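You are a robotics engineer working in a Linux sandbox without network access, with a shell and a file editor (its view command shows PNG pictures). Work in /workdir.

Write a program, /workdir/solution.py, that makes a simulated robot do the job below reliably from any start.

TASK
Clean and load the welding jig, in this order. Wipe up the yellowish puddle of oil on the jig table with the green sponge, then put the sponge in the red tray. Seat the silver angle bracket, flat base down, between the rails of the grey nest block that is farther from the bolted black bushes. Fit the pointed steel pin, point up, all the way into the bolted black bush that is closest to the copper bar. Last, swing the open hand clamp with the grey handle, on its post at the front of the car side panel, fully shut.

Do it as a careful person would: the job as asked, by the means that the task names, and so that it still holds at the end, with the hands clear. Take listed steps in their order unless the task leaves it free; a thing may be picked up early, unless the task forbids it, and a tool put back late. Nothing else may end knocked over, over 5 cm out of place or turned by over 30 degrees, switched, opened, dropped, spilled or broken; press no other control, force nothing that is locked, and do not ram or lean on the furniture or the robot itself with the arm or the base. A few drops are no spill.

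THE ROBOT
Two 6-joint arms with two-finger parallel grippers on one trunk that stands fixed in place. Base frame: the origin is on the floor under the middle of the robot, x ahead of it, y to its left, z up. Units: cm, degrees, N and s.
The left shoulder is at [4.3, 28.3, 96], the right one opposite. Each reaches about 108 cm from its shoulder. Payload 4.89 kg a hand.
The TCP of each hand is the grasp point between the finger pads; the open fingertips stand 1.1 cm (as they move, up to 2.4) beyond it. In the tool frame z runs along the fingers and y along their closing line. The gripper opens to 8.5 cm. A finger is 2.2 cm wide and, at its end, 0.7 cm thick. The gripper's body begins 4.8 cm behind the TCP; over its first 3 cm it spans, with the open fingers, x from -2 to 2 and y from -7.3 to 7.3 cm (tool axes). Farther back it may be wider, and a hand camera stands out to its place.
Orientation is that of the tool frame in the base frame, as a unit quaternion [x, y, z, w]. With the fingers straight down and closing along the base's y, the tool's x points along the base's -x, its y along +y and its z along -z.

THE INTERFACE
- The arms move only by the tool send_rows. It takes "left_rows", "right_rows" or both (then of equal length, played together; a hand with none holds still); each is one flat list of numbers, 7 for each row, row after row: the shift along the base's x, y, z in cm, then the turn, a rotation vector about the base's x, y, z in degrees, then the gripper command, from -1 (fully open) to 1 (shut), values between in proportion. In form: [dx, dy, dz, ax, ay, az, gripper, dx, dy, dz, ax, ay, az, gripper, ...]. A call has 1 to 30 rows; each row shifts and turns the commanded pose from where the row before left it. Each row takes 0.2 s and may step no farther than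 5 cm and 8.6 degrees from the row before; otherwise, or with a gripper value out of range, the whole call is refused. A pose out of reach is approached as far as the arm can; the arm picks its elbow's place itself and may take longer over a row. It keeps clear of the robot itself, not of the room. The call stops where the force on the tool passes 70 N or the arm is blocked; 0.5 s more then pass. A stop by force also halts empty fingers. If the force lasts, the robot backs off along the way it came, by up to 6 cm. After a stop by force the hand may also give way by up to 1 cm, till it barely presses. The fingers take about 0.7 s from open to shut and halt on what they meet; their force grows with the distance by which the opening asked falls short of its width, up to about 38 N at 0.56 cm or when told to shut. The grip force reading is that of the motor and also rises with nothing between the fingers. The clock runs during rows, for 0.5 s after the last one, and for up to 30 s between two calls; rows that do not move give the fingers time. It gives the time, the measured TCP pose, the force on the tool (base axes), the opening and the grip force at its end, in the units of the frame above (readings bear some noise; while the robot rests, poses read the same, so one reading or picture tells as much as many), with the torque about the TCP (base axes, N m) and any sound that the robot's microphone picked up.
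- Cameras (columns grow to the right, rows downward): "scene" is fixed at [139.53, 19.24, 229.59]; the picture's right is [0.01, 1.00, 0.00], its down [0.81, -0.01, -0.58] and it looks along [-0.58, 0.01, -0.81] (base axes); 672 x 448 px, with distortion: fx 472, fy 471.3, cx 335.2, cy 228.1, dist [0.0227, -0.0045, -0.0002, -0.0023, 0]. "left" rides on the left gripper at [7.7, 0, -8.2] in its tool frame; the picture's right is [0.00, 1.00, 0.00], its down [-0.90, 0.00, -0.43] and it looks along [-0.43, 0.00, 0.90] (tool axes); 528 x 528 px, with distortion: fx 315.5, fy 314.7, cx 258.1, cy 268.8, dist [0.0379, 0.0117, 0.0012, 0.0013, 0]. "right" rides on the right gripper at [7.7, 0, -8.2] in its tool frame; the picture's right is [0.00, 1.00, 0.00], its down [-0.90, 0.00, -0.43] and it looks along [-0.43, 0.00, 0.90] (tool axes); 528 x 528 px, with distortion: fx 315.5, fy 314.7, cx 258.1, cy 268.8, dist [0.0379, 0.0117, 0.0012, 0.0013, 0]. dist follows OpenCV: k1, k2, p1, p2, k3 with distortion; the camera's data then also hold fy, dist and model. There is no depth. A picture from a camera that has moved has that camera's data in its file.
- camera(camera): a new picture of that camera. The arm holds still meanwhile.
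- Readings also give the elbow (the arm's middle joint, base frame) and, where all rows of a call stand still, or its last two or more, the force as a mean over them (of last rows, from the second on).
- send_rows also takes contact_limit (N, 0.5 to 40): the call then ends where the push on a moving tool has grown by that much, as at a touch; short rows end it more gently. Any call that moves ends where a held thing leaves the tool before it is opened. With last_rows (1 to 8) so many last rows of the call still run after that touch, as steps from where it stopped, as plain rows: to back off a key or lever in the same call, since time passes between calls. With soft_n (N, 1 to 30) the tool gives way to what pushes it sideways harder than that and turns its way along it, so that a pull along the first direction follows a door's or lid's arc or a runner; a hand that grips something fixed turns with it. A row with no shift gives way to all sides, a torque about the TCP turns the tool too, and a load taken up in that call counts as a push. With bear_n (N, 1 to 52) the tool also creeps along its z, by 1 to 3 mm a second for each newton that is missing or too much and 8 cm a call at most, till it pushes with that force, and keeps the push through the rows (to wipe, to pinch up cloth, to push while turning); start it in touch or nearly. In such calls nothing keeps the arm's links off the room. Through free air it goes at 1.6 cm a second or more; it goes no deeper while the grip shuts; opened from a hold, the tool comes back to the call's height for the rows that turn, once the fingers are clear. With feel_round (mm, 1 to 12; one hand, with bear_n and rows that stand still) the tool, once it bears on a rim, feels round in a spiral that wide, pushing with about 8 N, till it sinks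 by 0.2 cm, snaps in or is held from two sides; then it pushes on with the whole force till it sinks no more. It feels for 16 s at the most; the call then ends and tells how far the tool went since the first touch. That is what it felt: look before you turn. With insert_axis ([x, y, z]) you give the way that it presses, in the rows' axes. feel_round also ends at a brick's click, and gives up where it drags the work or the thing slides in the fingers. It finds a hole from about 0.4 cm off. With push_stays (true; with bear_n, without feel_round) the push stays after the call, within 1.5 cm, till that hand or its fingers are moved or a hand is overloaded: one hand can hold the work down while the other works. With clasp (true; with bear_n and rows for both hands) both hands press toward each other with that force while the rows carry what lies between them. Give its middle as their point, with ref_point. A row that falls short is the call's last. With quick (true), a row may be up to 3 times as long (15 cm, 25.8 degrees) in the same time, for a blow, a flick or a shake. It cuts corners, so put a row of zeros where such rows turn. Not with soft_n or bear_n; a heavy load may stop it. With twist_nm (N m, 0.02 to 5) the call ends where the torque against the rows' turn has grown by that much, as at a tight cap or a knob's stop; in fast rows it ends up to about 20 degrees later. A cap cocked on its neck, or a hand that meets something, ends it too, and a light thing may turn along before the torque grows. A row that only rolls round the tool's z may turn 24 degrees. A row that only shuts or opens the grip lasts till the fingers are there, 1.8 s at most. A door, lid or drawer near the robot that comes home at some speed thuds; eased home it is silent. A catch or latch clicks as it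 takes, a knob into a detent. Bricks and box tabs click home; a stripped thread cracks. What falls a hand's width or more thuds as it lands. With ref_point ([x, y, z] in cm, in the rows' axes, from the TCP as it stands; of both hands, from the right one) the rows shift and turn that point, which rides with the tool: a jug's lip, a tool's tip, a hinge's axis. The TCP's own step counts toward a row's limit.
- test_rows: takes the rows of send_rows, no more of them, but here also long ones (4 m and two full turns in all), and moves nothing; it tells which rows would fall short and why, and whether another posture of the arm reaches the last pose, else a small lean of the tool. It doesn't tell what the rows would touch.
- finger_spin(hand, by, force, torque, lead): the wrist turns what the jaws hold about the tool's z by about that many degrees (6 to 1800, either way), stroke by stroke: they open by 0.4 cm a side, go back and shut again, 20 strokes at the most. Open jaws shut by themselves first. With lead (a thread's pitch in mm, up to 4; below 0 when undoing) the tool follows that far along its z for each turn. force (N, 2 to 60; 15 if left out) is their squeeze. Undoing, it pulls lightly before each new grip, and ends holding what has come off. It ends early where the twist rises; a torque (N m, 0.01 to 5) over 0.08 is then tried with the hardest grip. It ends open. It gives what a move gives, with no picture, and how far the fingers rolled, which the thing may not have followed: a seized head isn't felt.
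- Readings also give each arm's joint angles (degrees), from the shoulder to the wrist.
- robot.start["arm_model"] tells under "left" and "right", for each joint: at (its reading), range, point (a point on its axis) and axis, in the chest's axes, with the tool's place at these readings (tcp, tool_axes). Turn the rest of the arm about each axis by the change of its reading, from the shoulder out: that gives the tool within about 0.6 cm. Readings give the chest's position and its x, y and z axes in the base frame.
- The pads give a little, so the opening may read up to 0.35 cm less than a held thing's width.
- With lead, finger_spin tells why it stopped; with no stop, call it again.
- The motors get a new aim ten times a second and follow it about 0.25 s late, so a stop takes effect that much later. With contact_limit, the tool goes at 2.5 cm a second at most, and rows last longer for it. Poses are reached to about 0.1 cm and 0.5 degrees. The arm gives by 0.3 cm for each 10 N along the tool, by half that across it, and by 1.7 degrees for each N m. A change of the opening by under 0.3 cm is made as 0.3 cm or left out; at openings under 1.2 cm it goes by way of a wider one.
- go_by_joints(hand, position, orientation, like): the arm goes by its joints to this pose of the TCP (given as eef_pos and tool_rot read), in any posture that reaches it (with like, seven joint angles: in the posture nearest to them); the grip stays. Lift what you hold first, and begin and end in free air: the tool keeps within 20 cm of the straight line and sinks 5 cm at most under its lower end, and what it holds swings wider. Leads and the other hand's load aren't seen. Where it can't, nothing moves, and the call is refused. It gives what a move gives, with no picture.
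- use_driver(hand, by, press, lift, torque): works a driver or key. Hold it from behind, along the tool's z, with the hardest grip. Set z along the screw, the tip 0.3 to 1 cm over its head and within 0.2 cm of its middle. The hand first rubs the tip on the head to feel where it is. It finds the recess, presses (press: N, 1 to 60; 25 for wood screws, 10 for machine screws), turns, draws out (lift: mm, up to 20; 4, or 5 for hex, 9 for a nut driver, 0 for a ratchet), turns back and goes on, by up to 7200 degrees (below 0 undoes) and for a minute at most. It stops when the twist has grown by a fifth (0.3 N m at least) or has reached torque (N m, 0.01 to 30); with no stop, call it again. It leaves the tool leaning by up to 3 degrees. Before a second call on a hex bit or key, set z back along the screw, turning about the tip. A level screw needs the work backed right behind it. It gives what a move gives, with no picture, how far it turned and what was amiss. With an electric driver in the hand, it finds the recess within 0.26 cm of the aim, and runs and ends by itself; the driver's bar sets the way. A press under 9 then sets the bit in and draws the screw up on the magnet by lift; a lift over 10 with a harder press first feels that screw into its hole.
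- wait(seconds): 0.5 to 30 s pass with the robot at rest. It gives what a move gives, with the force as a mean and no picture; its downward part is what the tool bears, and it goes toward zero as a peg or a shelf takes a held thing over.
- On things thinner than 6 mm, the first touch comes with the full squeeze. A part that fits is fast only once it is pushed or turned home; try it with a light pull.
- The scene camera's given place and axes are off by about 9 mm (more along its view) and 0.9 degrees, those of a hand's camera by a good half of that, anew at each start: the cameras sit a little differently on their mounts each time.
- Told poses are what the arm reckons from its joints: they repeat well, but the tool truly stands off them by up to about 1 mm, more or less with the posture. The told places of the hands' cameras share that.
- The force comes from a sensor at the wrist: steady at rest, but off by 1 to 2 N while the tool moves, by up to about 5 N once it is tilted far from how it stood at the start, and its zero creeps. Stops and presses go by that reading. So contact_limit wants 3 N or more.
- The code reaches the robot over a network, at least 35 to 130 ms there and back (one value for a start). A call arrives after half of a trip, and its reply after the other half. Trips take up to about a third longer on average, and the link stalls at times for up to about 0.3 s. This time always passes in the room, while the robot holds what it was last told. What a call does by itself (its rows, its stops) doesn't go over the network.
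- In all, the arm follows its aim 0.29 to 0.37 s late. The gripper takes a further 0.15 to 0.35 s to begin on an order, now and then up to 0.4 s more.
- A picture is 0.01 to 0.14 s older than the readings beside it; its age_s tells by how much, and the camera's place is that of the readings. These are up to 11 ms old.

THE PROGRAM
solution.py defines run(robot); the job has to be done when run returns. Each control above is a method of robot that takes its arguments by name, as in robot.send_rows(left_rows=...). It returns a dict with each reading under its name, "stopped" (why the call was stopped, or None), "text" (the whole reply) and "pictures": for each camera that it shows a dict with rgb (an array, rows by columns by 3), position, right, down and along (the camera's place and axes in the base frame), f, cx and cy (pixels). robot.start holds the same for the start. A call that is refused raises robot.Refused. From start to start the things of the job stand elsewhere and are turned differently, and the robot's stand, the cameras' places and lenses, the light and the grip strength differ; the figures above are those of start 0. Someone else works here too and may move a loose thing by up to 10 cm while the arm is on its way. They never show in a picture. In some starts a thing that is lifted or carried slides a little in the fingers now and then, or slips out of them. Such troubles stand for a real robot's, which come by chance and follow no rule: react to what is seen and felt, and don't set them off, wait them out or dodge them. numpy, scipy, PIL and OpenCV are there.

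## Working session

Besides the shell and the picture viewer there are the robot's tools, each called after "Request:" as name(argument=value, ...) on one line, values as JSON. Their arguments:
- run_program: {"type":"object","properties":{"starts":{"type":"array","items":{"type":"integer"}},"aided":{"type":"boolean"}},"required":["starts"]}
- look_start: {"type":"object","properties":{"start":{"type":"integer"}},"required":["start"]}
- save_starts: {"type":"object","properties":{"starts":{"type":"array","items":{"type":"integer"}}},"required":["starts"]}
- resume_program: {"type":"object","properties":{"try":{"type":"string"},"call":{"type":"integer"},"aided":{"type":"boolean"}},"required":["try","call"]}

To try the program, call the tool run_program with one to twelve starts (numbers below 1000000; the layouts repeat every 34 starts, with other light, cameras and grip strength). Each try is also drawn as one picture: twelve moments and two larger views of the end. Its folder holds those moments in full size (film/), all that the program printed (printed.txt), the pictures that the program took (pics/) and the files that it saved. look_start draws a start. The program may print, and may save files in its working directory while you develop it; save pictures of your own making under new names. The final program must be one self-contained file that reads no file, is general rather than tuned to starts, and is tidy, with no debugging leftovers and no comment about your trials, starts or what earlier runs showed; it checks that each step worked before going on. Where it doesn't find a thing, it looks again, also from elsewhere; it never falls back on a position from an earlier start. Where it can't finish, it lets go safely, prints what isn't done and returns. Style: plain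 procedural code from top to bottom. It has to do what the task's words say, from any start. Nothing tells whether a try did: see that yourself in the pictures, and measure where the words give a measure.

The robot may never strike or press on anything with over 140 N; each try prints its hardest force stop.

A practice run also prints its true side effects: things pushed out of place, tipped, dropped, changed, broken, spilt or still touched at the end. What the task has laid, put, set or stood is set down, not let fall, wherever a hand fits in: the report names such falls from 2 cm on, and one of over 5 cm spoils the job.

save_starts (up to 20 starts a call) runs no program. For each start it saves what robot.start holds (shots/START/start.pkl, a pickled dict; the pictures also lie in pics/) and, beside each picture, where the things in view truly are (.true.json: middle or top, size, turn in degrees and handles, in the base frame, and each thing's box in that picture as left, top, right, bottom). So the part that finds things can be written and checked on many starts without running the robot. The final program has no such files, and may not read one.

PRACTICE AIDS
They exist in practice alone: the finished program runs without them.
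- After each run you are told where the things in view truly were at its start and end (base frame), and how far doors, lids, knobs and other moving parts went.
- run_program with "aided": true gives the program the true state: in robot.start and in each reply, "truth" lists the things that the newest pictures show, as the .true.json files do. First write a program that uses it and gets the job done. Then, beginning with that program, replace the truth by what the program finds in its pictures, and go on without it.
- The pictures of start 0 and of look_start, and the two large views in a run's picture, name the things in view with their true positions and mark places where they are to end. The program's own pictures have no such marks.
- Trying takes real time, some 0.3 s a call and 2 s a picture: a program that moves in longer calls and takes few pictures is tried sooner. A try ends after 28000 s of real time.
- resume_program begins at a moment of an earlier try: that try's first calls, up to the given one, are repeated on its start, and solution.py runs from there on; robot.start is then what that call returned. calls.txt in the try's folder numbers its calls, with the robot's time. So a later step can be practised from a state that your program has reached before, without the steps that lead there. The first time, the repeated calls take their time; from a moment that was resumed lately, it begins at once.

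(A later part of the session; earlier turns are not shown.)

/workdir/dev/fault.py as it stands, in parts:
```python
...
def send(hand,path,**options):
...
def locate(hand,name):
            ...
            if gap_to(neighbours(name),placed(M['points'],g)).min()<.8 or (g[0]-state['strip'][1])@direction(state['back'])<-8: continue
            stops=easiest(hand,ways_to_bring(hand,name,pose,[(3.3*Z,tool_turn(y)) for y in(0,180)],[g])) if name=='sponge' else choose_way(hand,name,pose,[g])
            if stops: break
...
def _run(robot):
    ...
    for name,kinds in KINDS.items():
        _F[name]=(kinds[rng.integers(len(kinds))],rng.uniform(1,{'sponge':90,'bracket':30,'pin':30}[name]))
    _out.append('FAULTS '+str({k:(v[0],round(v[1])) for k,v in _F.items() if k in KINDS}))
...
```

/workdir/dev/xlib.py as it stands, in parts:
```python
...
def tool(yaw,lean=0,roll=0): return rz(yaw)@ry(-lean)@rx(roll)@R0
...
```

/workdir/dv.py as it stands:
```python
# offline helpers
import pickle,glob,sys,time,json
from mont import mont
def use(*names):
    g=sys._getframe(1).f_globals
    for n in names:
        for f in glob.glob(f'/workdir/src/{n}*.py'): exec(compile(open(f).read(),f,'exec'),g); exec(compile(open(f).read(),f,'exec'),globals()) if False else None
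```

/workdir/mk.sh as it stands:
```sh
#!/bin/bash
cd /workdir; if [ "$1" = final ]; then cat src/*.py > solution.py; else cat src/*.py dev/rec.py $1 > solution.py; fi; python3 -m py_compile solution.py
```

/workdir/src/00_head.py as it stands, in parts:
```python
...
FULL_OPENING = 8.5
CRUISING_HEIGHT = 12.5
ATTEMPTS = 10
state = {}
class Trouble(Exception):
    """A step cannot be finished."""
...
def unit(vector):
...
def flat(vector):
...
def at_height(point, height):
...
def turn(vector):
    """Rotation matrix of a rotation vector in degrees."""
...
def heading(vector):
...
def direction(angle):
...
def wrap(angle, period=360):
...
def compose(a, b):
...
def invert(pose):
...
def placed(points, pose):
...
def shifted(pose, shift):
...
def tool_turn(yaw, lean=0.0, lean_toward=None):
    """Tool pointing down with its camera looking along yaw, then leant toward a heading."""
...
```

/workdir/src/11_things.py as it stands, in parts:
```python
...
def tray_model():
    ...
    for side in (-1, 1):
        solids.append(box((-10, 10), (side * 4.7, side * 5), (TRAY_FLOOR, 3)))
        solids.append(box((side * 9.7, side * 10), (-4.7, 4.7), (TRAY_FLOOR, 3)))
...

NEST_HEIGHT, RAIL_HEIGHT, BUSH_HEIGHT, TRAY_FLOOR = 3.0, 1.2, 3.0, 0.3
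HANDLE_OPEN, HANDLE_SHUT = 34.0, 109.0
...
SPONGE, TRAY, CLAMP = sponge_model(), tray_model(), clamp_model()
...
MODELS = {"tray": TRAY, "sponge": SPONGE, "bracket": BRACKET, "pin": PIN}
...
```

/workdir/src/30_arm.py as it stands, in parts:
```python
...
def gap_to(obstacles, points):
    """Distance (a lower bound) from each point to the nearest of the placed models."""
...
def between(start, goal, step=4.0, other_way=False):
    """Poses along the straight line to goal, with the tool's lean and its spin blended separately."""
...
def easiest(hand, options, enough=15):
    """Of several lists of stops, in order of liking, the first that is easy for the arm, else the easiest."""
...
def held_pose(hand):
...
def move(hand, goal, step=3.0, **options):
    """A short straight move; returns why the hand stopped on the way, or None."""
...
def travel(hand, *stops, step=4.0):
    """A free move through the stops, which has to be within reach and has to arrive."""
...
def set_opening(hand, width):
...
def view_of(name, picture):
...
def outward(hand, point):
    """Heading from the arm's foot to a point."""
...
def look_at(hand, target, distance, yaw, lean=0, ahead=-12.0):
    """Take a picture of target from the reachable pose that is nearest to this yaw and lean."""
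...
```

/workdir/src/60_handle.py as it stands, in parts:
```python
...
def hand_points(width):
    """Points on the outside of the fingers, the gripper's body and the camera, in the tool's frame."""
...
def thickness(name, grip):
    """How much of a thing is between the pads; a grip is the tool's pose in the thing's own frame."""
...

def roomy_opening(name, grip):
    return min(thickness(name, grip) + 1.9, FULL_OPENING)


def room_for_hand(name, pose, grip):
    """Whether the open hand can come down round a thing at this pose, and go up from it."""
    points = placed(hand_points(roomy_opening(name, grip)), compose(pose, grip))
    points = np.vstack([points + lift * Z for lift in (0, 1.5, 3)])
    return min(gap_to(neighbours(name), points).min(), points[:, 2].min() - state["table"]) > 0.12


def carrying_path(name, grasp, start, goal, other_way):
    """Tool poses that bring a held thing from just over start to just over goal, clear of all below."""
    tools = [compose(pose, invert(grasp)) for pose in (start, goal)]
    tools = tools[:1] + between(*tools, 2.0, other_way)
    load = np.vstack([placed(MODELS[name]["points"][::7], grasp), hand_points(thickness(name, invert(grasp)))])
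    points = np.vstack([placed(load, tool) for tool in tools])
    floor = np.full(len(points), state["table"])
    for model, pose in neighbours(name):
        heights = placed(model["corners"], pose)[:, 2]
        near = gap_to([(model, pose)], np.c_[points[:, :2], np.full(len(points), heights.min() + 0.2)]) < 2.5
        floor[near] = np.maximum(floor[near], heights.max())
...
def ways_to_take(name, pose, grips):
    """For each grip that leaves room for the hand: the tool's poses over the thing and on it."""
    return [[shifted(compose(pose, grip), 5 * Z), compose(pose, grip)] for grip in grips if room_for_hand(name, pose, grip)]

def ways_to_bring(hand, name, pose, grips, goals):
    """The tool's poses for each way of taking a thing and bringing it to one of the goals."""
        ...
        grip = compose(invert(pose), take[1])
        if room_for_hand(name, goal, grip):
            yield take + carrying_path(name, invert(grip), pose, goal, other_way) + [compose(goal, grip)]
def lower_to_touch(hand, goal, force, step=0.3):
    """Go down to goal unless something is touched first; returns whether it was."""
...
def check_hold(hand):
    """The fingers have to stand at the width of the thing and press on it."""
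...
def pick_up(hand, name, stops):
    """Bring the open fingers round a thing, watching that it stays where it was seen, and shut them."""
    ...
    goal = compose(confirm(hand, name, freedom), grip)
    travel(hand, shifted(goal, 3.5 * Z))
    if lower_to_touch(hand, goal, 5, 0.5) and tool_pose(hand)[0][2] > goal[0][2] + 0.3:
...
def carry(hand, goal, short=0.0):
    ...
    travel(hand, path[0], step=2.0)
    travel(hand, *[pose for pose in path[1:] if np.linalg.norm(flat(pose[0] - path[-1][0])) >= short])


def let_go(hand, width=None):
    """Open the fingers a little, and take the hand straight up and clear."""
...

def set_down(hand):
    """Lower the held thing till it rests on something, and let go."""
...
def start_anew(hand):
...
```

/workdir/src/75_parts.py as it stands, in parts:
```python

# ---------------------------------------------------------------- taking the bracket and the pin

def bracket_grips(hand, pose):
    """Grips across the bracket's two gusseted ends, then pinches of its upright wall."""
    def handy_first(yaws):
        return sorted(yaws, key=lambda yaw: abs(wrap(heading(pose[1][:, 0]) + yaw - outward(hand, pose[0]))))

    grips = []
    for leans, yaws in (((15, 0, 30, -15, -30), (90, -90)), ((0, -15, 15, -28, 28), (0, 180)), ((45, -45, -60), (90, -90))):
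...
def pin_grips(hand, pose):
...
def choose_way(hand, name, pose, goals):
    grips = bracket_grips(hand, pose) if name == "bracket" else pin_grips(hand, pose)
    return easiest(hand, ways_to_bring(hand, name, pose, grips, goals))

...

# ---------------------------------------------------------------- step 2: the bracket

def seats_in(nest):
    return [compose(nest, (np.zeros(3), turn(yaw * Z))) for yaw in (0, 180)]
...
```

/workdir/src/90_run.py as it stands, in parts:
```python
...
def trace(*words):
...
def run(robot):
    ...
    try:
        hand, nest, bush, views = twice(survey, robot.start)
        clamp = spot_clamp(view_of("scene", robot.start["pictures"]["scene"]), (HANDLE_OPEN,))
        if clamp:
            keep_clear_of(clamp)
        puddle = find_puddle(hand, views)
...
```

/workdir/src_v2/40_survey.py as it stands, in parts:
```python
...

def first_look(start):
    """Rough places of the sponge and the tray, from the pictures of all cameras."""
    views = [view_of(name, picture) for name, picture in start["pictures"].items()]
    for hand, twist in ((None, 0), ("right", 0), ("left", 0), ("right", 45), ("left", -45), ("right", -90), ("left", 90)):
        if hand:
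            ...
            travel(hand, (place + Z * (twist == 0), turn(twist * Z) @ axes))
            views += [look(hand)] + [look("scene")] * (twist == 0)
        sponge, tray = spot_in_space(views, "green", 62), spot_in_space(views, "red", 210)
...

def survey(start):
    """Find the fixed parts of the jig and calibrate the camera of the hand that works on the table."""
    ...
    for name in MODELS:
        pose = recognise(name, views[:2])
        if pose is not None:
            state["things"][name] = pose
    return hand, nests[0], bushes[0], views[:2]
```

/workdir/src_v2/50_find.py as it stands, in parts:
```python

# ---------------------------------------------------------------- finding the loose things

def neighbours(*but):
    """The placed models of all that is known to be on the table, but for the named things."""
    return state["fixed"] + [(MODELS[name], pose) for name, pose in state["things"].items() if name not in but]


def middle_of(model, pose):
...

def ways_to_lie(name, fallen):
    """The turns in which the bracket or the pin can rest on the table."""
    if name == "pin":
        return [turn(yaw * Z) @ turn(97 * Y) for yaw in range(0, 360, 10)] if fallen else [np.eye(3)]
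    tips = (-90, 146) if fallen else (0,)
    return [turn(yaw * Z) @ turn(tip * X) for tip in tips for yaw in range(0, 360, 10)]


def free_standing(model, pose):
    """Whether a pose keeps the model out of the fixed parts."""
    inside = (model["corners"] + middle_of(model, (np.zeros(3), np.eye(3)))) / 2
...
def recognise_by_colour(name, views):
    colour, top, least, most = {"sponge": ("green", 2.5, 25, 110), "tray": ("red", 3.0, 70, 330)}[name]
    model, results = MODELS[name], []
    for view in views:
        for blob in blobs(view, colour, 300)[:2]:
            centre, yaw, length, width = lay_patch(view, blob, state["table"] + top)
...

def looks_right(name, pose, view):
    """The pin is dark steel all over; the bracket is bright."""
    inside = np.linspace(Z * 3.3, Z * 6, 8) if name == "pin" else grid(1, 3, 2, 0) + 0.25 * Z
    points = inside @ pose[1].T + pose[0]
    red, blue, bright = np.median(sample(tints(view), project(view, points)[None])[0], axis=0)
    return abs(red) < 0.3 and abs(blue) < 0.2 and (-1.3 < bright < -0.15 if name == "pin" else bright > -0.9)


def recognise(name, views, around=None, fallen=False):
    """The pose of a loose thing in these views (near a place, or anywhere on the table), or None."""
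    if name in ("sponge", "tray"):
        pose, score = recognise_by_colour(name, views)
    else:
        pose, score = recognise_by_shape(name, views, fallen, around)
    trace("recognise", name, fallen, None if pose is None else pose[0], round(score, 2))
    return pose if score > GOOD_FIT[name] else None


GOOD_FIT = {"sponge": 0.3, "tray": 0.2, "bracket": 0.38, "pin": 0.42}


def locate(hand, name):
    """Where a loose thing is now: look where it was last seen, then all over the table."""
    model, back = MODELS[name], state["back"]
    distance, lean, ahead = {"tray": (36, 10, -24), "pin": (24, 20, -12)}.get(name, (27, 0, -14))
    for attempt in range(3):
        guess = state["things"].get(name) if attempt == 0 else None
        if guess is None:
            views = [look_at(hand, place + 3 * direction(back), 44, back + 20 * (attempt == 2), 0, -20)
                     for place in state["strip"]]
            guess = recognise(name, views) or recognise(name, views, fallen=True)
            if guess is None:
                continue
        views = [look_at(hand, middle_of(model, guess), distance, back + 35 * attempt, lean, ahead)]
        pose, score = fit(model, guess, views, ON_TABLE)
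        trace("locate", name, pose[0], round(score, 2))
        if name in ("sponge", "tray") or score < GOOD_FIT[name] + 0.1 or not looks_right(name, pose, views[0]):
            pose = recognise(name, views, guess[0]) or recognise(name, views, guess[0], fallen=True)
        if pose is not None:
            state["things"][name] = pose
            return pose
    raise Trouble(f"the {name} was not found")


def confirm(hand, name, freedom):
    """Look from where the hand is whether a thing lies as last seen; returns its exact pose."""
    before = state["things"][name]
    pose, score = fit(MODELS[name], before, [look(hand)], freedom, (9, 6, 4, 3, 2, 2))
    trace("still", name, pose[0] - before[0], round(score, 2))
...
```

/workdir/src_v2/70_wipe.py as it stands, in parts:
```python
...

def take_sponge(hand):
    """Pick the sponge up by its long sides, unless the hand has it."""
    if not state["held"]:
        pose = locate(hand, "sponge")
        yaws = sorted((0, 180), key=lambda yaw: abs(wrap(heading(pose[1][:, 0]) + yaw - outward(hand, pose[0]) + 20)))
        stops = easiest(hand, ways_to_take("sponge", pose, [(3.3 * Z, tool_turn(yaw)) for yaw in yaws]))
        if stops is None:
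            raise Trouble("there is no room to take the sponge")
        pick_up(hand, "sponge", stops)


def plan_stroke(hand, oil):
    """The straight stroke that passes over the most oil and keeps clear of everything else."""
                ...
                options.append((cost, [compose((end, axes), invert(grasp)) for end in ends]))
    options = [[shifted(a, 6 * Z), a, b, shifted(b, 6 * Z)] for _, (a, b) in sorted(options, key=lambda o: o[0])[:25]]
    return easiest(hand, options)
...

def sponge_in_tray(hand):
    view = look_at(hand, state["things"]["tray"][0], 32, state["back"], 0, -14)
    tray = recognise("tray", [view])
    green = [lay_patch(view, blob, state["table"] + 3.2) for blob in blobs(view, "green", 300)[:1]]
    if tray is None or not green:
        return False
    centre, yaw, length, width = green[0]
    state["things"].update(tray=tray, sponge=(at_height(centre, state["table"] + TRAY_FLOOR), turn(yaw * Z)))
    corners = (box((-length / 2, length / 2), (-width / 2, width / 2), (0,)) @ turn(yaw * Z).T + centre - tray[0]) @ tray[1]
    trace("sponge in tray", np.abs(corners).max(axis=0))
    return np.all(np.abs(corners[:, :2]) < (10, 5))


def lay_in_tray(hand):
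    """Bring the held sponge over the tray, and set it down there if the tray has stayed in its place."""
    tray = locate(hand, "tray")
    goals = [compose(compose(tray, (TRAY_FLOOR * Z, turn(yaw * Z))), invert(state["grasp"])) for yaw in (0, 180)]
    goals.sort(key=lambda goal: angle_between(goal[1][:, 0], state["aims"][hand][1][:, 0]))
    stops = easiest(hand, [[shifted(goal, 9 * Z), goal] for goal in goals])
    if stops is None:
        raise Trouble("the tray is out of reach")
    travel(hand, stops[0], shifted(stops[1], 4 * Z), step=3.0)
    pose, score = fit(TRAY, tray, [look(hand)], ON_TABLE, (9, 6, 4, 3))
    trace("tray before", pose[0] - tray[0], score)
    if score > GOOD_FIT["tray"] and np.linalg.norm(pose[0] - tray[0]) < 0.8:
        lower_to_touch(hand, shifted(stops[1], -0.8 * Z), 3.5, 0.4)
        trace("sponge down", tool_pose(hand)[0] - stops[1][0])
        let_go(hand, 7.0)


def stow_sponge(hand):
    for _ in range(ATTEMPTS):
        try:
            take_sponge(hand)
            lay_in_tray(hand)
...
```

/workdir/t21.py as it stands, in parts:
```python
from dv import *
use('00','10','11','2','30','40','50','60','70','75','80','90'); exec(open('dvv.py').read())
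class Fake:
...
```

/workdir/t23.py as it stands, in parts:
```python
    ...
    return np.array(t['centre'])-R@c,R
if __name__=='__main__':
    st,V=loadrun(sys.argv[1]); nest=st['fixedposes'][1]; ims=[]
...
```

View /workdir/runs/014_start5/film.png

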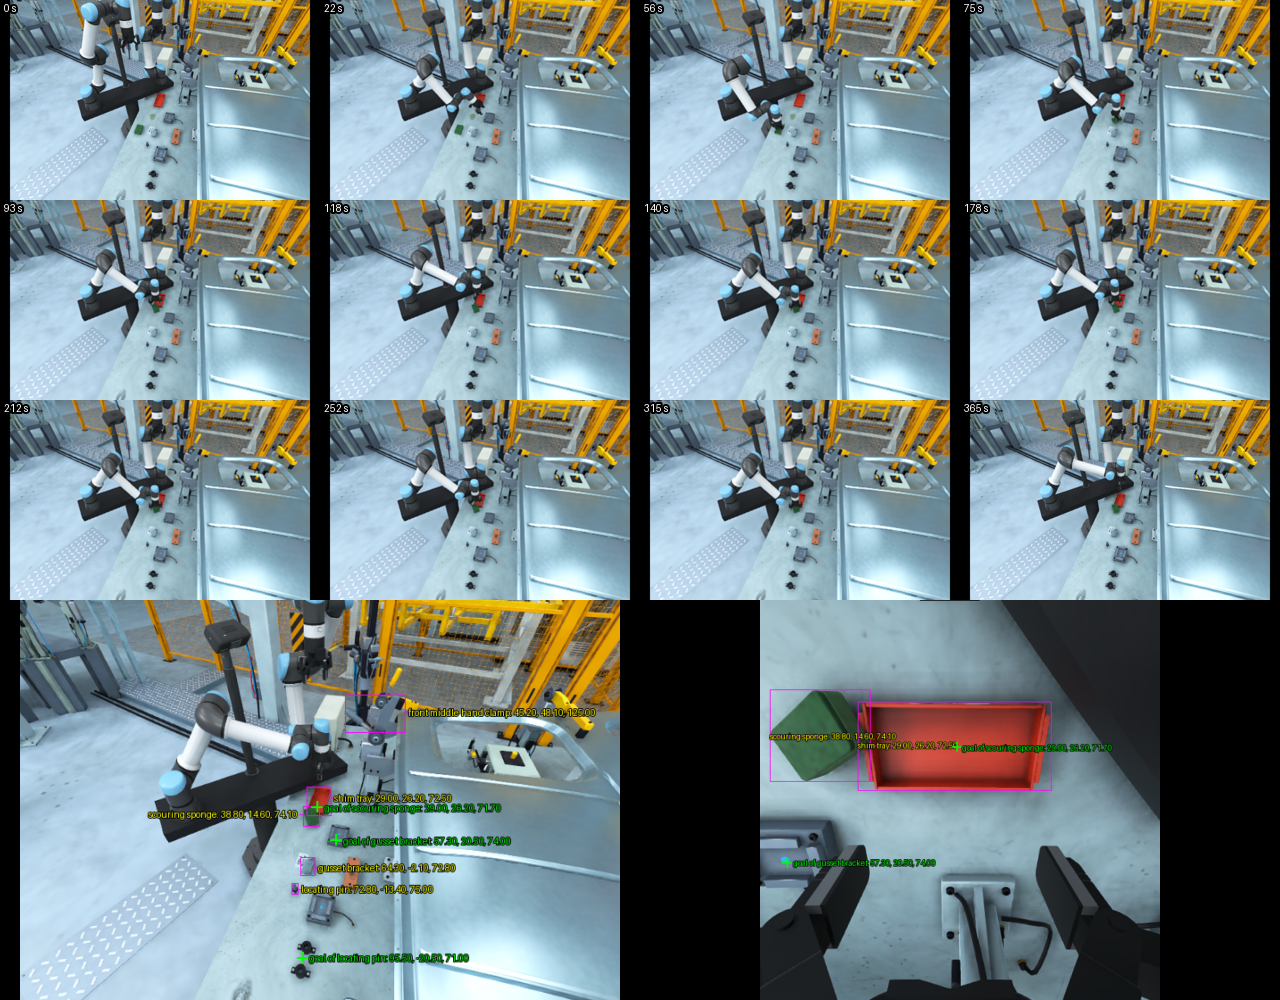

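```bash
cd /workdir && python3 - <<'E'
def sub(p,a,b):
    s=open(p).read(); assert s.count(a)==1,(p,a,s.count(a)); open(p,'w').write(s.replace(a,b))
def part(p,a,b):
    s=open(p).read(); return s[s.index(a):s.index(b) if b else None]
# ---- finding
p='src/50_find.py'
sub(p,part(p,'def ways_to_lie','def free_standing'),'''def ways_to_lie(name, fallen):
    """The turns in which a thing can rest on the table, as it should stand or fallen over."""
    if name == "pin":
        return [turn(yaw * Z) @ turn(97 * Y) for yaw in range(0, 360, 10)] if fallen else [np.eye(3)]
    if name == "sponge":
        return [] if fallen else [turn(yaw * Z) for yaw in range(0, 180, 10)]
    return [turn(yaw * Z) @ turn(tip * X) for tip in ((-90, 146) if fallen else (0,)) for yaw in range(0, 360, 10)]


''')
sub(p,'''def looks_right(name, pose, view):
    """The pin is dark steel all over; the bracket is bright."""
    inside = np.linspace(Z * 3.3, Z * 6, 8) if name == "pin" else grid(1, 3, 2, 0) + 0.25 * Z
    points = inside @ pose[1].T + pose[0]
    red, blue, bright = np.median(sample(tints(view), project(view, points)[None])[0], axis=0)
    return abs(red)''','''def looks_right(name, pose, view):
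    """The sponge is green, the tray red, the pin dark steel all over and the bracket bright."""
    inside = np.linspace(Z * 3.3, Z * 6, 8) if name == "pin" else grid(1, 3, 2, 0) + 0.25 * Z
    pixels = project(view, placed(inside, pose))[None]
    if name in COLOURS:
        return sample(colour_mask(view, COLOURS[name]), pixels).mean() > 0.5
    red, blue, bright = np.median(sample(tints(view), pixels)[0], axis=0)
    return abs(red)''')
sub(p,'''    colour, top, least, most = {"sponge": ("green", 2.5, 25, 110), "tray": ("red", 3.0, 70, 330)}[name]''','''    top, least, most = {"sponge": (2.5, 25, 110), "tray": (3.0, 70, 330)}[name]''')
sub(p,'blobs(view, colour, 300)','blobs(view, COLOURS[name], 300)')
sub(p,part(p,'def recognise(name','def confirm'),'''def recognise(name, views, around=None, fallen=False):
    """The pose and score of a thing that lies on the table (near a place, or anywhere), or None."""
    pose, score = recognise_by_colour(name, views) if name in COLOURS else recognise_by_shape(name, views, fallen, around)
    trace("recognise", name, fallen, None if pose is None else pose[0], round(score, 2))
    return (pose, score) if score > GOOD_FIT[name] else None


def recognise_askew(name, views, around):
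    """The pose and score of a thing that has come to rest on or against something else, or None."""
    model = MODELS[name]
    tilts = [np.eye(3)] + [turn(angle * direction(toward)) for angle in (14, 30) for toward in range(0, 360, 45)]
    guesses = [resting(model, tilt @ axes, around, state["table"] + 2) for fallen in (False, True)
               for axes in ways_to_lie(name, fallen)[::2] for tilt in tilts]

    def allowed(pose):
        return free_standing(model, pose) and placed(model["corners"], pose)[:, 2].min() > state["table"] - 0.6 \\
            and looks_right(name, pose, views[0])

    found = search(model, guesses, views, grid(0.5, 6, 6, 2), 0.5, ANY_WAY, 25, allowed)
    found = [fit(model, pose, views, ANY_WAY, others=state["fixed"]) for pose, _ in found[:6]]
    pose, score = max(found, key=lambda result: result[1], default=(None, 0))
    trace("askew", name, pose and (middle_of(model, pose), pose[1][:, 2]), score)
    return (pose, score - 0.05) if score > GOOD_FIT[name] else None


def look_closely(hand, name, guess, yaw):
    """The pose of a thing that is expected near guess, or None; where it is not plain, from two sides."""
    model, middle = MODELS[name], middle_of(MODELS[name], guess)
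    distance, lean, ahead = {"tray": (36, 10, -24), "pin": (24, 20, -12)}.get(name, (27, 0, -14))
    views = [look_at(hand, middle, distance, yaw, lean, ahead)]
    if name == "tray":
        return (recognise(name, views) or [None])[0]
    pose, score = fit(model, guess, views, ON_TABLE)
    trace("locate", name, pose[0], round(score, 2))
    if score > PLAIN_FIT and looks_right(name, pose, views[0]):
        return pose
    views.append(look_at(hand, middle, 30, yaw - 60, 20))
    found = [result for fallen in (False, True) if (result := recognise(name, views, middle, fallen))]
    found = [fit(model, pose, views, ON_TABLE, (3, 2), state["fixed"]) for pose, _ in found]
    if max([score for _, score in found], default=0) < PLAIN_FIT:
        found.append(recognise_askew(name, views, middle) or (None, 0))
    return max(found, key=lambda result: result[1])[0]


def locate(hand, name):
    """Where a loose thing is now: look where it was last seen, then all over the table."""
    back = state["back"]
    for attempt in range(3):
        guess = state["things"].get(name) if attempt == 0 else None
        if guess is None:
            views = [look_at(hand, place + 3 * direction(back), 44, back + 20 * (attempt == 2), 0, -20)
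                     for place in state["strip"]]
            guess = (recognise(name, views) or recognise(name, views, fallen=True) or [None])[0]
        pose = guess and look_closely(hand, name, guess, back + 35 * attempt)
        if pose:
            state["things"][name] = pose
            return pose
    raise Trouble(f"the {name} was not found")


''')
sub(p,'''# ---------------------------------------------------------------- finding the loose things
''','''# ---------------------------------------------------------------- finding the loose things

COLOURS = {"sponge": "green", "tray": "red"}
GOOD_FIT = {"sponge": 0.3, "tray": 0.2, "bracket": 0.38, "pin": 0.42}
PLAIN_FIT = 0.53

''')
sub(p,'pose, score = fit(MODELS[name], before, [look(hand)], freedom, (9, 6, 4, 3, 2, 2))','pose, score = fit(MODELS[name], before, [look(hand)], freedom, (9, 6, 4, 3, 2, 2), state["fixed"])')
p='src/40_survey.py'
sub(p,'''        pose = recognise(name, views[:2])
        if pose is not None:
            state["things"][name] = pose
''','''        found = recognise(name, views[:2])
        if found:
            state["things"][name] = found[0]
''')
sub(p,'''def first_look(start):''','''def first_look(views):''')
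sub(p,'''    views = [view_of(name, picture) for name, picture in start["pictures"].items()]
''','')
sub(p,'''views += [look(hand)] + [look("scene")] * (twist == 0)''','''views = views + [look(hand)] + [look("scene")] * (twist == 0)''')
sub(p,'def survey(start):','def survey(first_views):')
sub(p,'first_look(start)','first_look(first_views)')
p='src/90_run.py'
sub(p,'''    try:
        hand, nest, bush, views = twice(survey, robot.start)
        clamp = spot_clamp(view_of("scene", robot.start["pictures"]["scene"]), (HANDLE_OPEN,))
''','''    first_views = {name: view_of(name, picture) for name, picture in robot.start["pictures"].items()}
    try:
        hand, nest, bush, views = twice(survey, list(first_views.values()))
        clamp = spot_clamp(first_views["scene"], (HANDLE_OPEN,))
''')
# ---- handling
p='src/60_handle.py'
sub(p,part(p,'def roomy_opening','def carrying_path'),'''def roomy_opening(name, grip):
    return min(thickness(name, grip) + 1.9, FULL_OPENING)


def releasing_opening(name, grip):
    return 7.0 if name == "sponge" else roomy_opening(name, grip)


def way_out(tool):
    """The direction nearest to straight up in which the open fingers slide off a thing."""
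    closing = tool[1][:, 1]
    return unit(Z - closing[2] * closing)


def room_for_hand(name, tool, width):
    """Whether the open hand can come down round a thing to this pose, and go up from it."""
    points = np.vstack([placed(hand_points(width), tool) + lift * way_out(tool) for lift in (0, 1.5, 3)])
    return min(gap_to(neighbours(name), points).min(), points[:, 2].min() - state["table"]) > 0.12


''')
sub(p,'floor = np.full(len(points), state["table"])','floor = np.full(len(points), state["table"] + TRAY_HEIGHT * (name == "sponge"))')
sub(p,'''    return [[shifted(compose(pose, grip), 5 * Z), compose(pose, grip)] for grip in grips if room_for_hand(name, pose, grip)]''',
'''    tools = [compose(pose, grip) for grip in grips if room_for_hand(name, compose(pose, grip), roomy_opening(name, grip))]
    return [[shifted(tool, 5 * way_out(tool)), tool] for tool in tools]''')
sub(p,'if room_for_hand(name, goal, grip):','if room_for_hand(name, compose(goal, grip), releasing_opening(name, grip)):')
sub(p,'travel(hand, shifted(goal, 3.5 * Z))','travel(hand, shifted(goal, 3.5 * way_out(goal)))')
sub(p,'''    travel(hand, *[pose for pose in path[1:] if np.linalg.norm(flat(pose[0] - path[-1][0])) >= short])
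''','''    travel(hand, *[pose for pose in path[1:] if np.linalg.norm(flat(pose[0] - path[-1][0])) >= short])
    check_hold(hand)
''')
sub(p,part(p,'def let_go','def set_down'),'''def let_go(hand):
    """Open the fingers a little, and take the hand straight up and clear."""
    name = state["held"]
    if name:
        state["things"][name], state["held"] = held_pose(hand), None
        set_opening(hand, releasing_opening(name, invert(state["grasp"])))
    move(hand, shifted(state["aims"][hand], 3 * way_out(state["aims"][hand])))
    rise(hand, state["table"] + CRUISING_HEIGHT)


''')
sub('src/11_things.py','NEST_HEIGHT, RAIL_HEIGHT, BUSH_HEIGHT, TRAY_FLOOR = 3.0, 1.2, 3.0, 0.3','NEST_HEIGHT, RAIL_HEIGHT, BUSH_HEIGHT, TRAY_HEIGHT, TRAY_FLOOR = 3.0, 1.2, 3.0, 3.0, 0.3')
s=open('src/11_things.py').read().replace('(TRAY_FLOOR, 3)','(TRAY_FLOOR, TRAY_HEIGHT)'); open('src/11_things.py','w').write(s)
# ---- grips moved in front of the wiping
p='src/75_parts.py'
grips=part(p,'\n\n# ---------------------------------------------------------------- taking','\n\n# ---------------------------------------------------------------- step 2')
sub(p,grips,'')
grips=grips.replace('taking the bracket and the pin\n','''choosing a grip

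def handy_first(hand, pose, yaws):
    """The yaws of the tool against a thing, sorted by how little they twist the wrist."""
    return sorted(yaws, key=lambda yaw: abs(wrap(heading(pose[1][:, 0]) + yaw - outward(hand, pose[0]) + 10)))


def sponge_grips(hand, pose):
    """Grips on the sponge's long sides: at its middle, then higher up or nearer to an end."""
    return [(np.array([along, 0, height]), tool_turn(yaw)) for height in (3.3, 3.9) for along in (0, 2.2, -2.2)
            for yaw in handy_first(hand, pose, (0, 180))]

''').replace('''    def handy_first(yaws):
        return sorted(yaws, key=lambda yaw: abs(wrap(heading(pose[1][:, 0]) + yaw - outward(hand, pose[0]))))

''','').replace('handy_first(yaws)','handy_first(hand, pose, yaws)').replace('''    grips = bracket_grips(hand, pose) if name == "bracket" else pin_grips(hand, pose)
''','''    grips = {"sponge": sponge_grips, "bracket": bracket_grips, "pin": pin_grips}[name](hand, pose)
''')
open('src/65_grips.py','w').write(grips)
p='src/70_wipe.py'
sub(p,part(p,'def take_sponge','def plan_stroke'),'''def take_sponge(hand):
    pose = locate(hand, "sponge")
    stops = easiest(hand, ways_to_take("sponge", pose, sponge_grips(hand, pose)))
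    if stops is None:
        raise Trouble("there is no room to take the sponge")
    pick_up(hand, "sponge", stops)


''')
sub(p,part(p,'    options = [[shifted(a, 6','def sponge_in_tray'),'''    stroke = easiest(hand, [ends for _, ends in sorted(options, key=lambda option: option[0])[:25]])
    if stroke is None:
        raise Trouble("there is no room to wipe")
    return stroke


def wipe_once(hand, start, end):
    """Press the sponge down at one end of the stroke, rub it to the other end and back, and leave it there."""
    carry(hand, compose(start, state["grasp"]))
    travel(hand, shifted(start, 1.5 * Z))
    lower_to_touch(hand, shifted(start, -1.0 * Z), 4, 0.4)
    for goal in (end, start):
        here = state["aims"][hand]
        send(hand, between(here, (at_height(goal[0], here[0][2]), goal[1]), 1.0), bear_n=7)
    let_go(hand)


def wipe_oil(hand, puddle):
    """Wipe until no oil is seen."""
    centre, oil = puddle.mean(axis=0), puddle
    for _ in range(ATTEMPTS):
        try:
            take_sponge(hand)
            wipe_once(hand, *plan_stroke(hand, oil))
        except Mishap:
            start_anew(hand)
            continue
        view = look_at(hand, centre, 30, state["back"], 0, -22)
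        patches = [patch for patch in oil_in(view, centre, 14)
                   if np.linalg.norm(patch[:, None] - puddle[::5], axis=2).min() < 6]
        trace("oil", [round(len(patch) * 0.04, 1) for patch in patches], in_sight(view, puddle).mean())
        if not patches:
            return
        oil = np.vstack(patches)
    raise Trouble("some oil is left")


''')
sub(p,part(p,'def sponge_in_tray',None),'''def sponge_in_tray(hand):
    """Whether all of the green lies within the tray's rim."""
    view = look_at(hand, state["things"]["tray"][0], 32, state["back"], 0, -14)
    found, green = recognise("tray", [view]), blobs(view, "green", 300)
    if not found or not green:
        return False
    tray = state["things"]["tray"] = found[0]
    border = placed(on_level(view, green[0]["border"], state["table"] + TRAY_HEIGHT), invert(tray))
    trace("sponge in tray", np.abs(border).max(axis=0))
    return np.all(np.abs(border[:, :2]) < (9.9, 4.9))


def lay_in_tray(hand):
    """Bring the sponge over the tray and set it down there; if the tray has been moved, on the table."""
    tray = locate(hand, "tray")
    goal = take_part(hand, "sponge", [compose(tray, (TRAY_FLOOR * Z, turn(yaw * Z))) for yaw in (0, 180)])
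    carry(hand, goal)
    pose, score = fit(TRAY, tray, [look(hand)], ON_TABLE, (9, 6, 4, 3))
    trace("tray before", pose[0] - tray[0], score)
    if score < GOOD_FIT["tray"] or np.linalg.norm(pose[0] - tray[0]) > 0.8:
        carry(hand, (state["free places"][0], goal[1]))
    set_down(hand)


def stow_sponge(hand):
    for _ in range(ATTEMPTS):
        try:
            lay_in_tray(hand)
        except Mishap:
            start_anew(hand)
        if sponge_in_tray(hand):
            return
    raise Trouble("the sponge is not in the tray")
''')
E
cat src/65_grips.py | head -30; python3 - <<'E'
s=open('/workdir/dev/fault.py').read()
s=s.replace("easiest(hand,ways_to_bring(hand,name,pose,[(3.3*Z,tool_turn(y)) for y in(0,180)],[g])) if name=='sponge' else ","").replace("'sponge':90","'sponge':60")
open('/workdir/dev/fault.py','w').write(s)
E
./mk.sh; python3 t21.py
```

```text
# ---------------------------------------------------------------- choosing a grip

def handy_first(hand, pose, yaws):
    """The yaws of the tool against a thing, sorted by how little they twist the wrist."""
    return sorted(yaws, key=lambda yaw: abs(wrap(heading(pose[1][:, 0]) + yaw - outward(hand, pose[0]) + 10)))


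def sponge_grips(hand, pose):
    """Grips on the sponge's long sides: at its middle, then higher up or nearer to an end."""
    return [(np.array([along, 0, height]), tool_turn(yaw)) for height in (3.3, 3.9) for along in (0, 2.2, -2.2)
            for yaw in handy_first(hand, pose, (0, 180))]


def bracket_grips(hand, pose):
    """Grips across the bracket's two gusseted ends, then pinches of its upright wall."""
    grips = []
    for leans, yaws in (((15, 0, 30, -15, -30), (90, -90)), ((0, -15, 15, -28, 28), (0, 180)), ((45, -45, -60), (90, -90))):
        for lean, yaw in itertools.product(leans, handy_first(hand, pose, yaws)):
            axes = tool_turn(yaw, lean)
            half_tip = 1.1 * np.abs(axes[:, 0])
            if yaw % 180:
                tip, width = np.array([0, 2.35 - half_tip[1], 1.55 + half_tip[2]]), 8.0
            else:
                tip, width = np.array([0, 2.375, 1.75 + half_tip[2]]), 0.25
            grips.append((tip - axes[:, 2] * fingertip_reach(width), axes))
    return grips

Traceback (most recent call last):
  File "/workdir/t21.py", line 31, in <module>
    t=time.time(); p=state['things']['bracket']; print(s,'bracket',desc('bracket',p,choose_way('right','bracket',p,seats_in(nest))),round(time.time()-t,1))
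                                                                                    ^^^^^^^^^^
NameError: name 'choose_way' is not defined. Did you mean: 'choose_swing'?
```

```bash
cd /workdir && sed -i "s/'60','70'/'60','65','70'/" t21.py && python3 t21.py && ./mk.sh dev/fault.py
```

```text
0 bracket th8.0 lean 14->14 yaw 44->45 ease 48 n16 hmax 5.4 0.3
0 pin     th1.8 lean 39->40 yaw -116->-131 ease 33 n16 hmax 5.4 0.2
1 bracket th8.0 lean 14->14 yaw 44->44 ease 52 n16 hmax 5.4 0.3
1 pin     th1.8 lean 39->39 yaw -121->-136 ease 32 n16 hmax 5.4 0.2
15 bracket th8.0 lean 14->14 yaw 45->45 ease 50 n16 hmax 5.4 0.3
15 pin     th1.8 lean 39->39 yaw -120->-105 ease 21 n16 hmax 5.4 0.2
24 bracket th8.0 lean 14->14 yaw 45->44 ease 32 n16 hmax 5.4 0.3
24 pin     th1.8 lean 39->39 yaw -115->-130 ease 32 n16 hmax 5.4 0.3
28 bracket th8.0 lean 14->14 yaw 0->0 ease 24 n16 hmax 5.4 0.2
28 pin     th1.8 lean 40->40 yaw 179->179 ease 20 n16 hmax 5.4 0.3
29 bracket th8.0 lean 14->14 yaw 45->45 ease 35 n16 hmax 5.4 0.3
29 pin     th1.8 lean 40->40 yaw -119->-134 ease 24 n16 hmax 5.4 0.3
32 bracket th8.0 lean 14->14 yaw 45->45 ease 36 n16 hmax 5.4 0.3
32 pin     th1.8 lean 39->39 yaw -97->-142 ease 15 n16 hmax 5.4 1.4
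```

Request:
run_program(starts=[5,17], aided=true)

```text
start 5: the program ran to its end; ended at 280 s after 183 calls; force stops 0; side effects: none; picture: runs/015_start5/film.png
truly, at the start (base frame, cm): scouring sponge middle [53.7, -12.7, 72.6]; shim tray middle [29.0, 26.2, 72.5], turned -45.0 degrees; gusset bracket middle [64.3, -2.1, 72.8], turned -45.0 degrees; left bracket nest top [57.3, 20.5, 74.0], turned -45.0 degrees; locating pin middle [72.8, -13.4, 75.0], turned -45.0 degrees; left pin bush top [95.5, -20.5, 71.0], turned -45.0 degrees; front middle hand clamp middle [45.2, 48.1, 125.0], turned to 75.0 degrees (shut 0.0, open 75.0)
truly, at the end (base frame, cm): scouring sponge middle [29.3, 26.4, 73.0]; shim tray middle [29.0, 26.6, 72.5], turned -45.0 degrees; gusset bracket middle [57.3, 20.4, 75.8], turned -45.0 degrees; left bracket nest top [57.3, 20.5, 74.0], turned -45.0 degrees; locating pin middle [95.4, -20.5, 75.0], turned -45.0 degrees; left pin bush top [95.5, -20.5, 71.0], turned -45.0 degrees; front middle hand clamp middle [50.4, 53.2, 119.5], turned to -0.0 degrees (shut 0.0, open 75.0)
truly, parts that move: front middle hand clamp turns from 0 (shut) to 75 (open) degrees: 75 at the start, -0 to 75 on the way, -0 at the end; front left hand clamp turns from 0 (shut) to 75 (open) degrees: -0 at the start, -0 to -0 on the way, -0 at the end
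The job is done.
ok cpu 31

start 17: the program ran to its end; ended at 212 s after 139 calls; force stops 0; side effects: shim tray was pushed out of place; shim tray was dropped, not set down; pad was dropped, not set down; scouring sponge was let fall 17 cm into its place; picture: runs/015_start17/film.png
truly, at the start (base frame, cm): scouring sponge middle [53.7, -5.7, 72.6]; shim tray middle [29.0, 33.2, 72.5], turned -45.0 degrees; gusset bracket middle [64.3, 4.9, 72.8], turned -45.0 degrees; left bracket nest top [57.3, 27.6, 74.0], turned -45.0 degrees; locating pin middle [72.8, -6.4, 75.0], turned -45.0 degrees; left pin bush top [95.5, -13.4, 71.0], turned -45.0 degrees; front middle hand clamp middle [45.2, 55.1, 125.0], turned to 75.0 degrees (shut 0.0, open 75.0)
truly, at the end (base frame, cm): scouring sponge middle [37.4, 36.7, 72.6]; shim tray middle [27.9, 24.9, 72.5], turned 163.0 degrees; gusset bracket middle [64.3, 4.9, 72.8], turned -45.0 degrees; left bracket nest top [57.3, 27.6, 74.0], turned -45.0 degrees; locating pin middle [72.8, -6.4, 75.0], turned -45.0 degrees; left pin bush top [95.5, -13.4, 71.0], turned -45.0 degrees; front middle hand clamp middle [45.2, 55.1, 125.0], turned to 75.0 degrees (shut 0.0, open 75.0)
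truly, parts that move: front middle hand clamp turns from 0 (shut) to 75 (open) degrees: 75 at the start, 75 to 75 on the way, 75 at the end
Trying again: the tray was not found.
Stopped: there is no room to take the sponge. Not done: put the sponge in the tray, seat the bracket, fit the pin, shut the clamp.
ok cpu 59
```

```bash
cd /workdir && cat > lg.sh <<'E'
#!/bin/bash
# lg.sh run start : compact log
grep -v -E "calibration|bush \[|spot clamp|patches|lined up|^\[2[0-9]\] recognise|clamp|swing|swung|heard: click|stops so far" runs/$1_start$2/out.txt | sed 's/  */ /g; s/; the commanded pose.*//; s/stopped in row/row/; s/array//g' | cut -c1-140
E
./lg.sh 015 17 | head -50; echo; ./lg.sh 015 5 | grep -v -E "truth held|still|nest|in hand"
```

```text
FAULTS {'sponge': ('drop', 12), 'bracket': ('slide', 25), 'pin': ('slide', 22)}
[27] locate sponge [53.71 -5.64 70.96] 0.64
[31] still sponge [-0. -0.14 0. ] 0.62
[34] still sponge [ 0.11 -0.05 0. ] 0.6
[39] FAULT drop sponge [53.74 -0.29 75.19]
[47] locate sponge [53.76 -0.38 70.96] 0.58
[51] still sponge [ 0.01 -0.13 0. ] 0.63
[54] still sponge [ 0.07 -0.08 0. ] 0.63
[69] oil [] 1.0
[72] recognise tray False [28.93 33.33 70.96] 0.66
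[75] locate sponge [53.72 12.8 70.58] 0.91
[76] way sponge True lean 0.39 0.0 yaw 77.5 134.8 6.6 55.69
[79] still sponge [-0.04 0.07 0. ] 0.78
[82] still sponge [ 0.05 -0.02 0. ] 0.31
[86] truth held [ 0.06 -0.13 -0.16] yaw None tilt None est yaw 134.8 tilt 0.2
[86] tray before [ 0.02 -0.14 0. ] 0.5
[89] TRUTH moved scouring sponge [29.3 33.4 73.1] [29.3 33.4 76.1] None None
[89] TRUTH moved shim tray [29.2 33.4 72.6] [29.2 33.4 75.5] -45.0 0
[90] TRUTH moved scouring sponge [29.3 33.4 76.1] [29.3 33.4 82.2] None None
[90] TRUTH moved shim tray [29.2 33.4 75.5] [29.2 33.4 81.6] -45.0 0
[92] TRUTH moved scouring sponge [29.3 33.4 82.2] [30.1 34.1 92.8] None None
[92] TRUTH moved shim tray [29.2 33.4 81.6] [30.2 34.2 92.3] -137.0 0
[93] recognise tray False None 0
[95] TRUTH moved scouring sponge [30.1 34.1 92.8] [32.7 33.4 99.5] None None
[95] TRUTH moved shim tray [30.2 34.2 92.3] [32.7 33.6 99. ] -137.0 10
[96] recognise tray False None 0
[98] TRUTH moved scouring sponge [32.7 33.4 99.6] [ 39.6 26.3 105.2] None None
[98] TRUTH moved shim tray [32.8 33.6 99. ] [ 39.6 26.4 104.7] -136.0 0
[101] TRUTH moved scouring sponge [ 39.6 26.2 105.3] [ 62.2 3.5 105.2] None None
[101] TRUTH moved shim tray [ 39.6 26.3 104.7] [ 62.3 3.6 104.7] -136.0 0
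[104] TRUTH moved scouring sponge [ 62.2 3.5 105.2] [ 81.9 -16.2 105.2] None None
[104] TRUTH moved shim tray [ 62.3 3.6 104.7] [ 82. -16.1 104.7] -136.0 0
[105] recognise tray False None 0
[105] recognise tray True None 0
[107] TRUTH moved scouring sponge [ 82. -16.2 105.2] [ 38.6 26.9 105.3] None None
[107] TRUTH moved shim tray [ 82. -16.1 104.6] [ 38.6 27. 104.7] -117.0 0
[110] TRUTH moved scouring sponge [ 38.6 26.9 105.3] [ 61.3 4.3 105.4] None None
[110] TRUTH moved shim tray [ 38.6 27. 104.7] [ 61.3 4.4 104.8] -117.0 0
[113] TRUTH moved scouring sponge [ 61.3 4.3 105.4] [ 81.1 -15.6 105.3] None None
[113] TRUTH moved shim tray [ 61.3 4.4 104.8] [ 81.1 -15.5 104.7] -117.0 0
[114] recognise tray False None 0
[114] recognise tray True None 0
[116] TRUTH moved scouring sponge [ 81.1 -15.5 105.3] [ 81.1 -15.5 106.3] None None
[116] TRUTH moved shim tray [ 81.1 -15.4 104.8] [ 81.1 -15.5 105.4] -117.0 0
[118] TRUTH moved scouring sponge [ 81.1 -15.5 106.3] [ 32.8 33.2 100.5] None None
[118] TRUTH moved shim tray [ 81.1 -15.5 105.4] [32.8 33.4 99.6] -137.0 10
[119] recognise tray False [56.5 95.74 70.96] 0.22
[121] TRUTH moved scouring sponge [ 32.8 33.2 100.5] [31.3 34.6 90.6] None None
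[121] TRUTH moved shim tray [32.8 33.4 99.6] [31.3 34.7 89.7] -137.0 1
[122] locate sponge [29.39 33.68 71.22] 0.11

FAULTS {'sponge': ('drop', 52), 'bracket': ('slide', 7), 'pin': ('drop', 27)}
[27] locate sponge [ 53.74 -12.74 71.02] 0.6
[48] oil [] 1.0
[51] recognise tray False [29.01 26.24 71.02] 0.68
[54] locate sponge [53.3 7.58 70.69] 0.86
[55] way sponge True lean 0.5 0.0 yaw 89.31 134.87 6.6 64.52
[65] FAULT drop sponge [39.64 18.07 75.05]
[73] recognise tray False [29.01 26.23 71.02] 0.62
[73] sponge in tray [18.89 7.44 3. ]
[76] recognise tray False [29.08 26.2 71.02] 0.61
[79] locate sponge [40. 18.02 71.02] 0.37
[82] recognise sponge False [40.51 18.26 71.02] 0.4
[82] recognise sponge True [40.51 18.26 71.02] 0.4
[82] askew sponge (([40.16, 17.79, 73.96]), ([ 0.25, -0.3 , 0.92])) 0.72
[83] way sponge True lean 22.92 0.0 yaw 112.0 134.83 6.6 54.16
[93] tray before [-0.01 -0.05 0. ] 0.42
[100] recognise tray False [29. 26.62 71.02] 0.65
[100] sponge in tray [5.08 3.32 3. ]
[103] locate bracket [64.36 -2.18 71.02] 0.55
[104] way bracket True lean 15.0 15.0 yaw 44.36 44.84 8.0 52.15
[112] gripped [-0.1 0.08 0. ] 0.7
[114] FAULT slide bracket [-0.27 0. 0.1 ] 6.82
[122] bracket down [0. 0. 0.] -0.11
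[131] seated 0.69 [-0.05 -0.06 -0.11] 2.28
[134] locate pin [ 72.86 -13.47 71.02] 0.63
[135] way pin True lean 40.0 40.0 yaw -121.89 -121.8 1.8 44.45
[145] gripped [ 0.07 -0.04 0. ] 0.81
[148] bush 0.58 [-0.04 0.08 0. ]
[154] pin down [0. 0. 0.] 2.11
[155] pin home 0.02
[164] fitted 0.67 [-0.01 0.03 -0.03] 0.23
```

View /workdir/runs/015_start17/film.png

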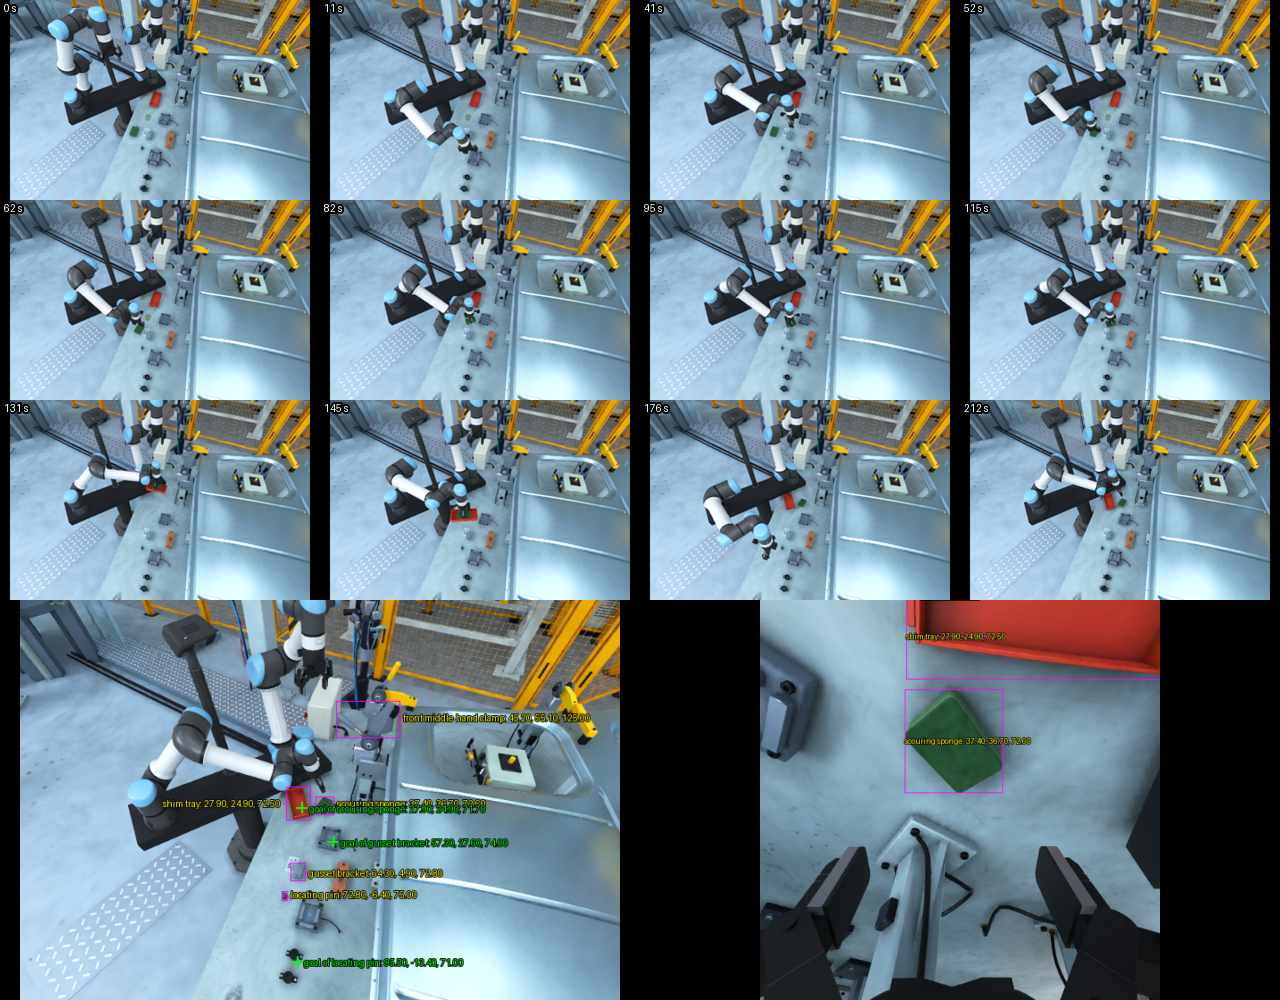

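```bash
cd /workdir && cat > t35.py <<'E'
exec(open('t23.py').read().split("if __name__")[0])
D=[]
for d in ['runs/011_start%d'%s for s in (16,21,33,30,4,6,58)]+['runs/015_start17']:
    out=open(d+'/out.txt').read().splitlines(); cs=[int(l[1:l.index(']')]) for l in out if 'still sponge' in l or 'locate sponge' in l][:3]
    st,V=loadrun(d,cs); J=turn((round(st['back']/45)*45-90)*Z)
    D.append((st['mounts'],[V[c] for c in cs],(at_height(V[cs[0]]['truth']['scouring sponge']['centre'],st['table']),turn((heading(st['things']['sponge'][1][:,0])*0+heading(J[:,0]))*Z))))
print(D[0][1][0]['truth']['scouring sponge'])
def mk(P):
    b=P['b']; prof=[(P['r']-b+b*np.sin(a),z) for a in np.radians([0,30,60,90]) for z in (b-b*np.cos(a),P['H']-b+b*np.cos(a))]
    return make_model([np.vstack([lathe(prof,(sx*(P['L']-P['r']),sy*(P['W']-P['r'])),12) for sx in(-1,1) for sy in(-1,1)])],0.5)
def scores(M,yaw=90):
    S=[]
    for m,V,p in D:
        state['mounts']=m; S.append([fit(M,(p[0],turn(yaw*Z)@p[1]),[v],ON_TABLE,(4,2))[1] for v in V])
    return np.array(S)
y=max((0,90),key=lambda y:scores(SPONGE,y).mean()); print(y,scores(SPONGE,y).T)
P=dict(L=4.8,W=3.3,H=3.2,r=.9,b=.6); best=scores(mk(P),y).mean(); print(best)
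for step in(.2,.1,.05):
    for k in list(P)*2:
        for sg in(1,-1):
            while True:
                Q=dict(P); Q[k]+=sg*step
                if Q['b']>Q['r']-.01 or Q['b']<.1: break
                s=scores(mk(Q),y).mean()
                if s<=best+.001: break
                P,best=Q,s
    print(best,P,flush=True)
print(scores(mk(P),y).T,len(mk(P)['points']))
E
python3 t35.py
```

```text
{'name': 'scouring sponge', 'centre': [53.7, -5.7, 72.6], 'corners': [[59.0, -6.7, 71.3], [52.7, -0.4, 71.3], [48.5, -4.6, 71.3], [54.8, -10.9, 73.9]], 'top_z': 74.2}
0 [[0.67 0.78 0.78 0.83 0.82 0.75 0.79 0.65]
 [0.82 0.74 0.7  0.77 0.86 0.71 0.8  0.62]
 [0.55 0.65 0.46 0.69 0.52 0.59 0.52 0.62]]
0.6276369084168194
0.7967895595856419 {'L': 4.8, 'W': 3.3, 'H': 3.4000000000000004, 'r': 0.9, 'b': 0.6}
0.8188647874645086 {'L': 4.8, 'W': 3.3, 'H': 3.5000000000000004, 'r': 0.9, 'b': 0.6}
0.8321054499895099 {'L': 4.8, 'W': 3.3, 'H': 3.4500000000000006, 'r': 0.9, 'b': 0.6}
[[0.75 0.87 0.9  0.89 0.9  0.84 0.9  0.8 ]
 [0.91 0.91 0.88 0.91 0.85 0.88 0.91 0.81]
 [0.53 0.86 0.87 0.81 0.43 0.86 0.81 0.86]] 688
```

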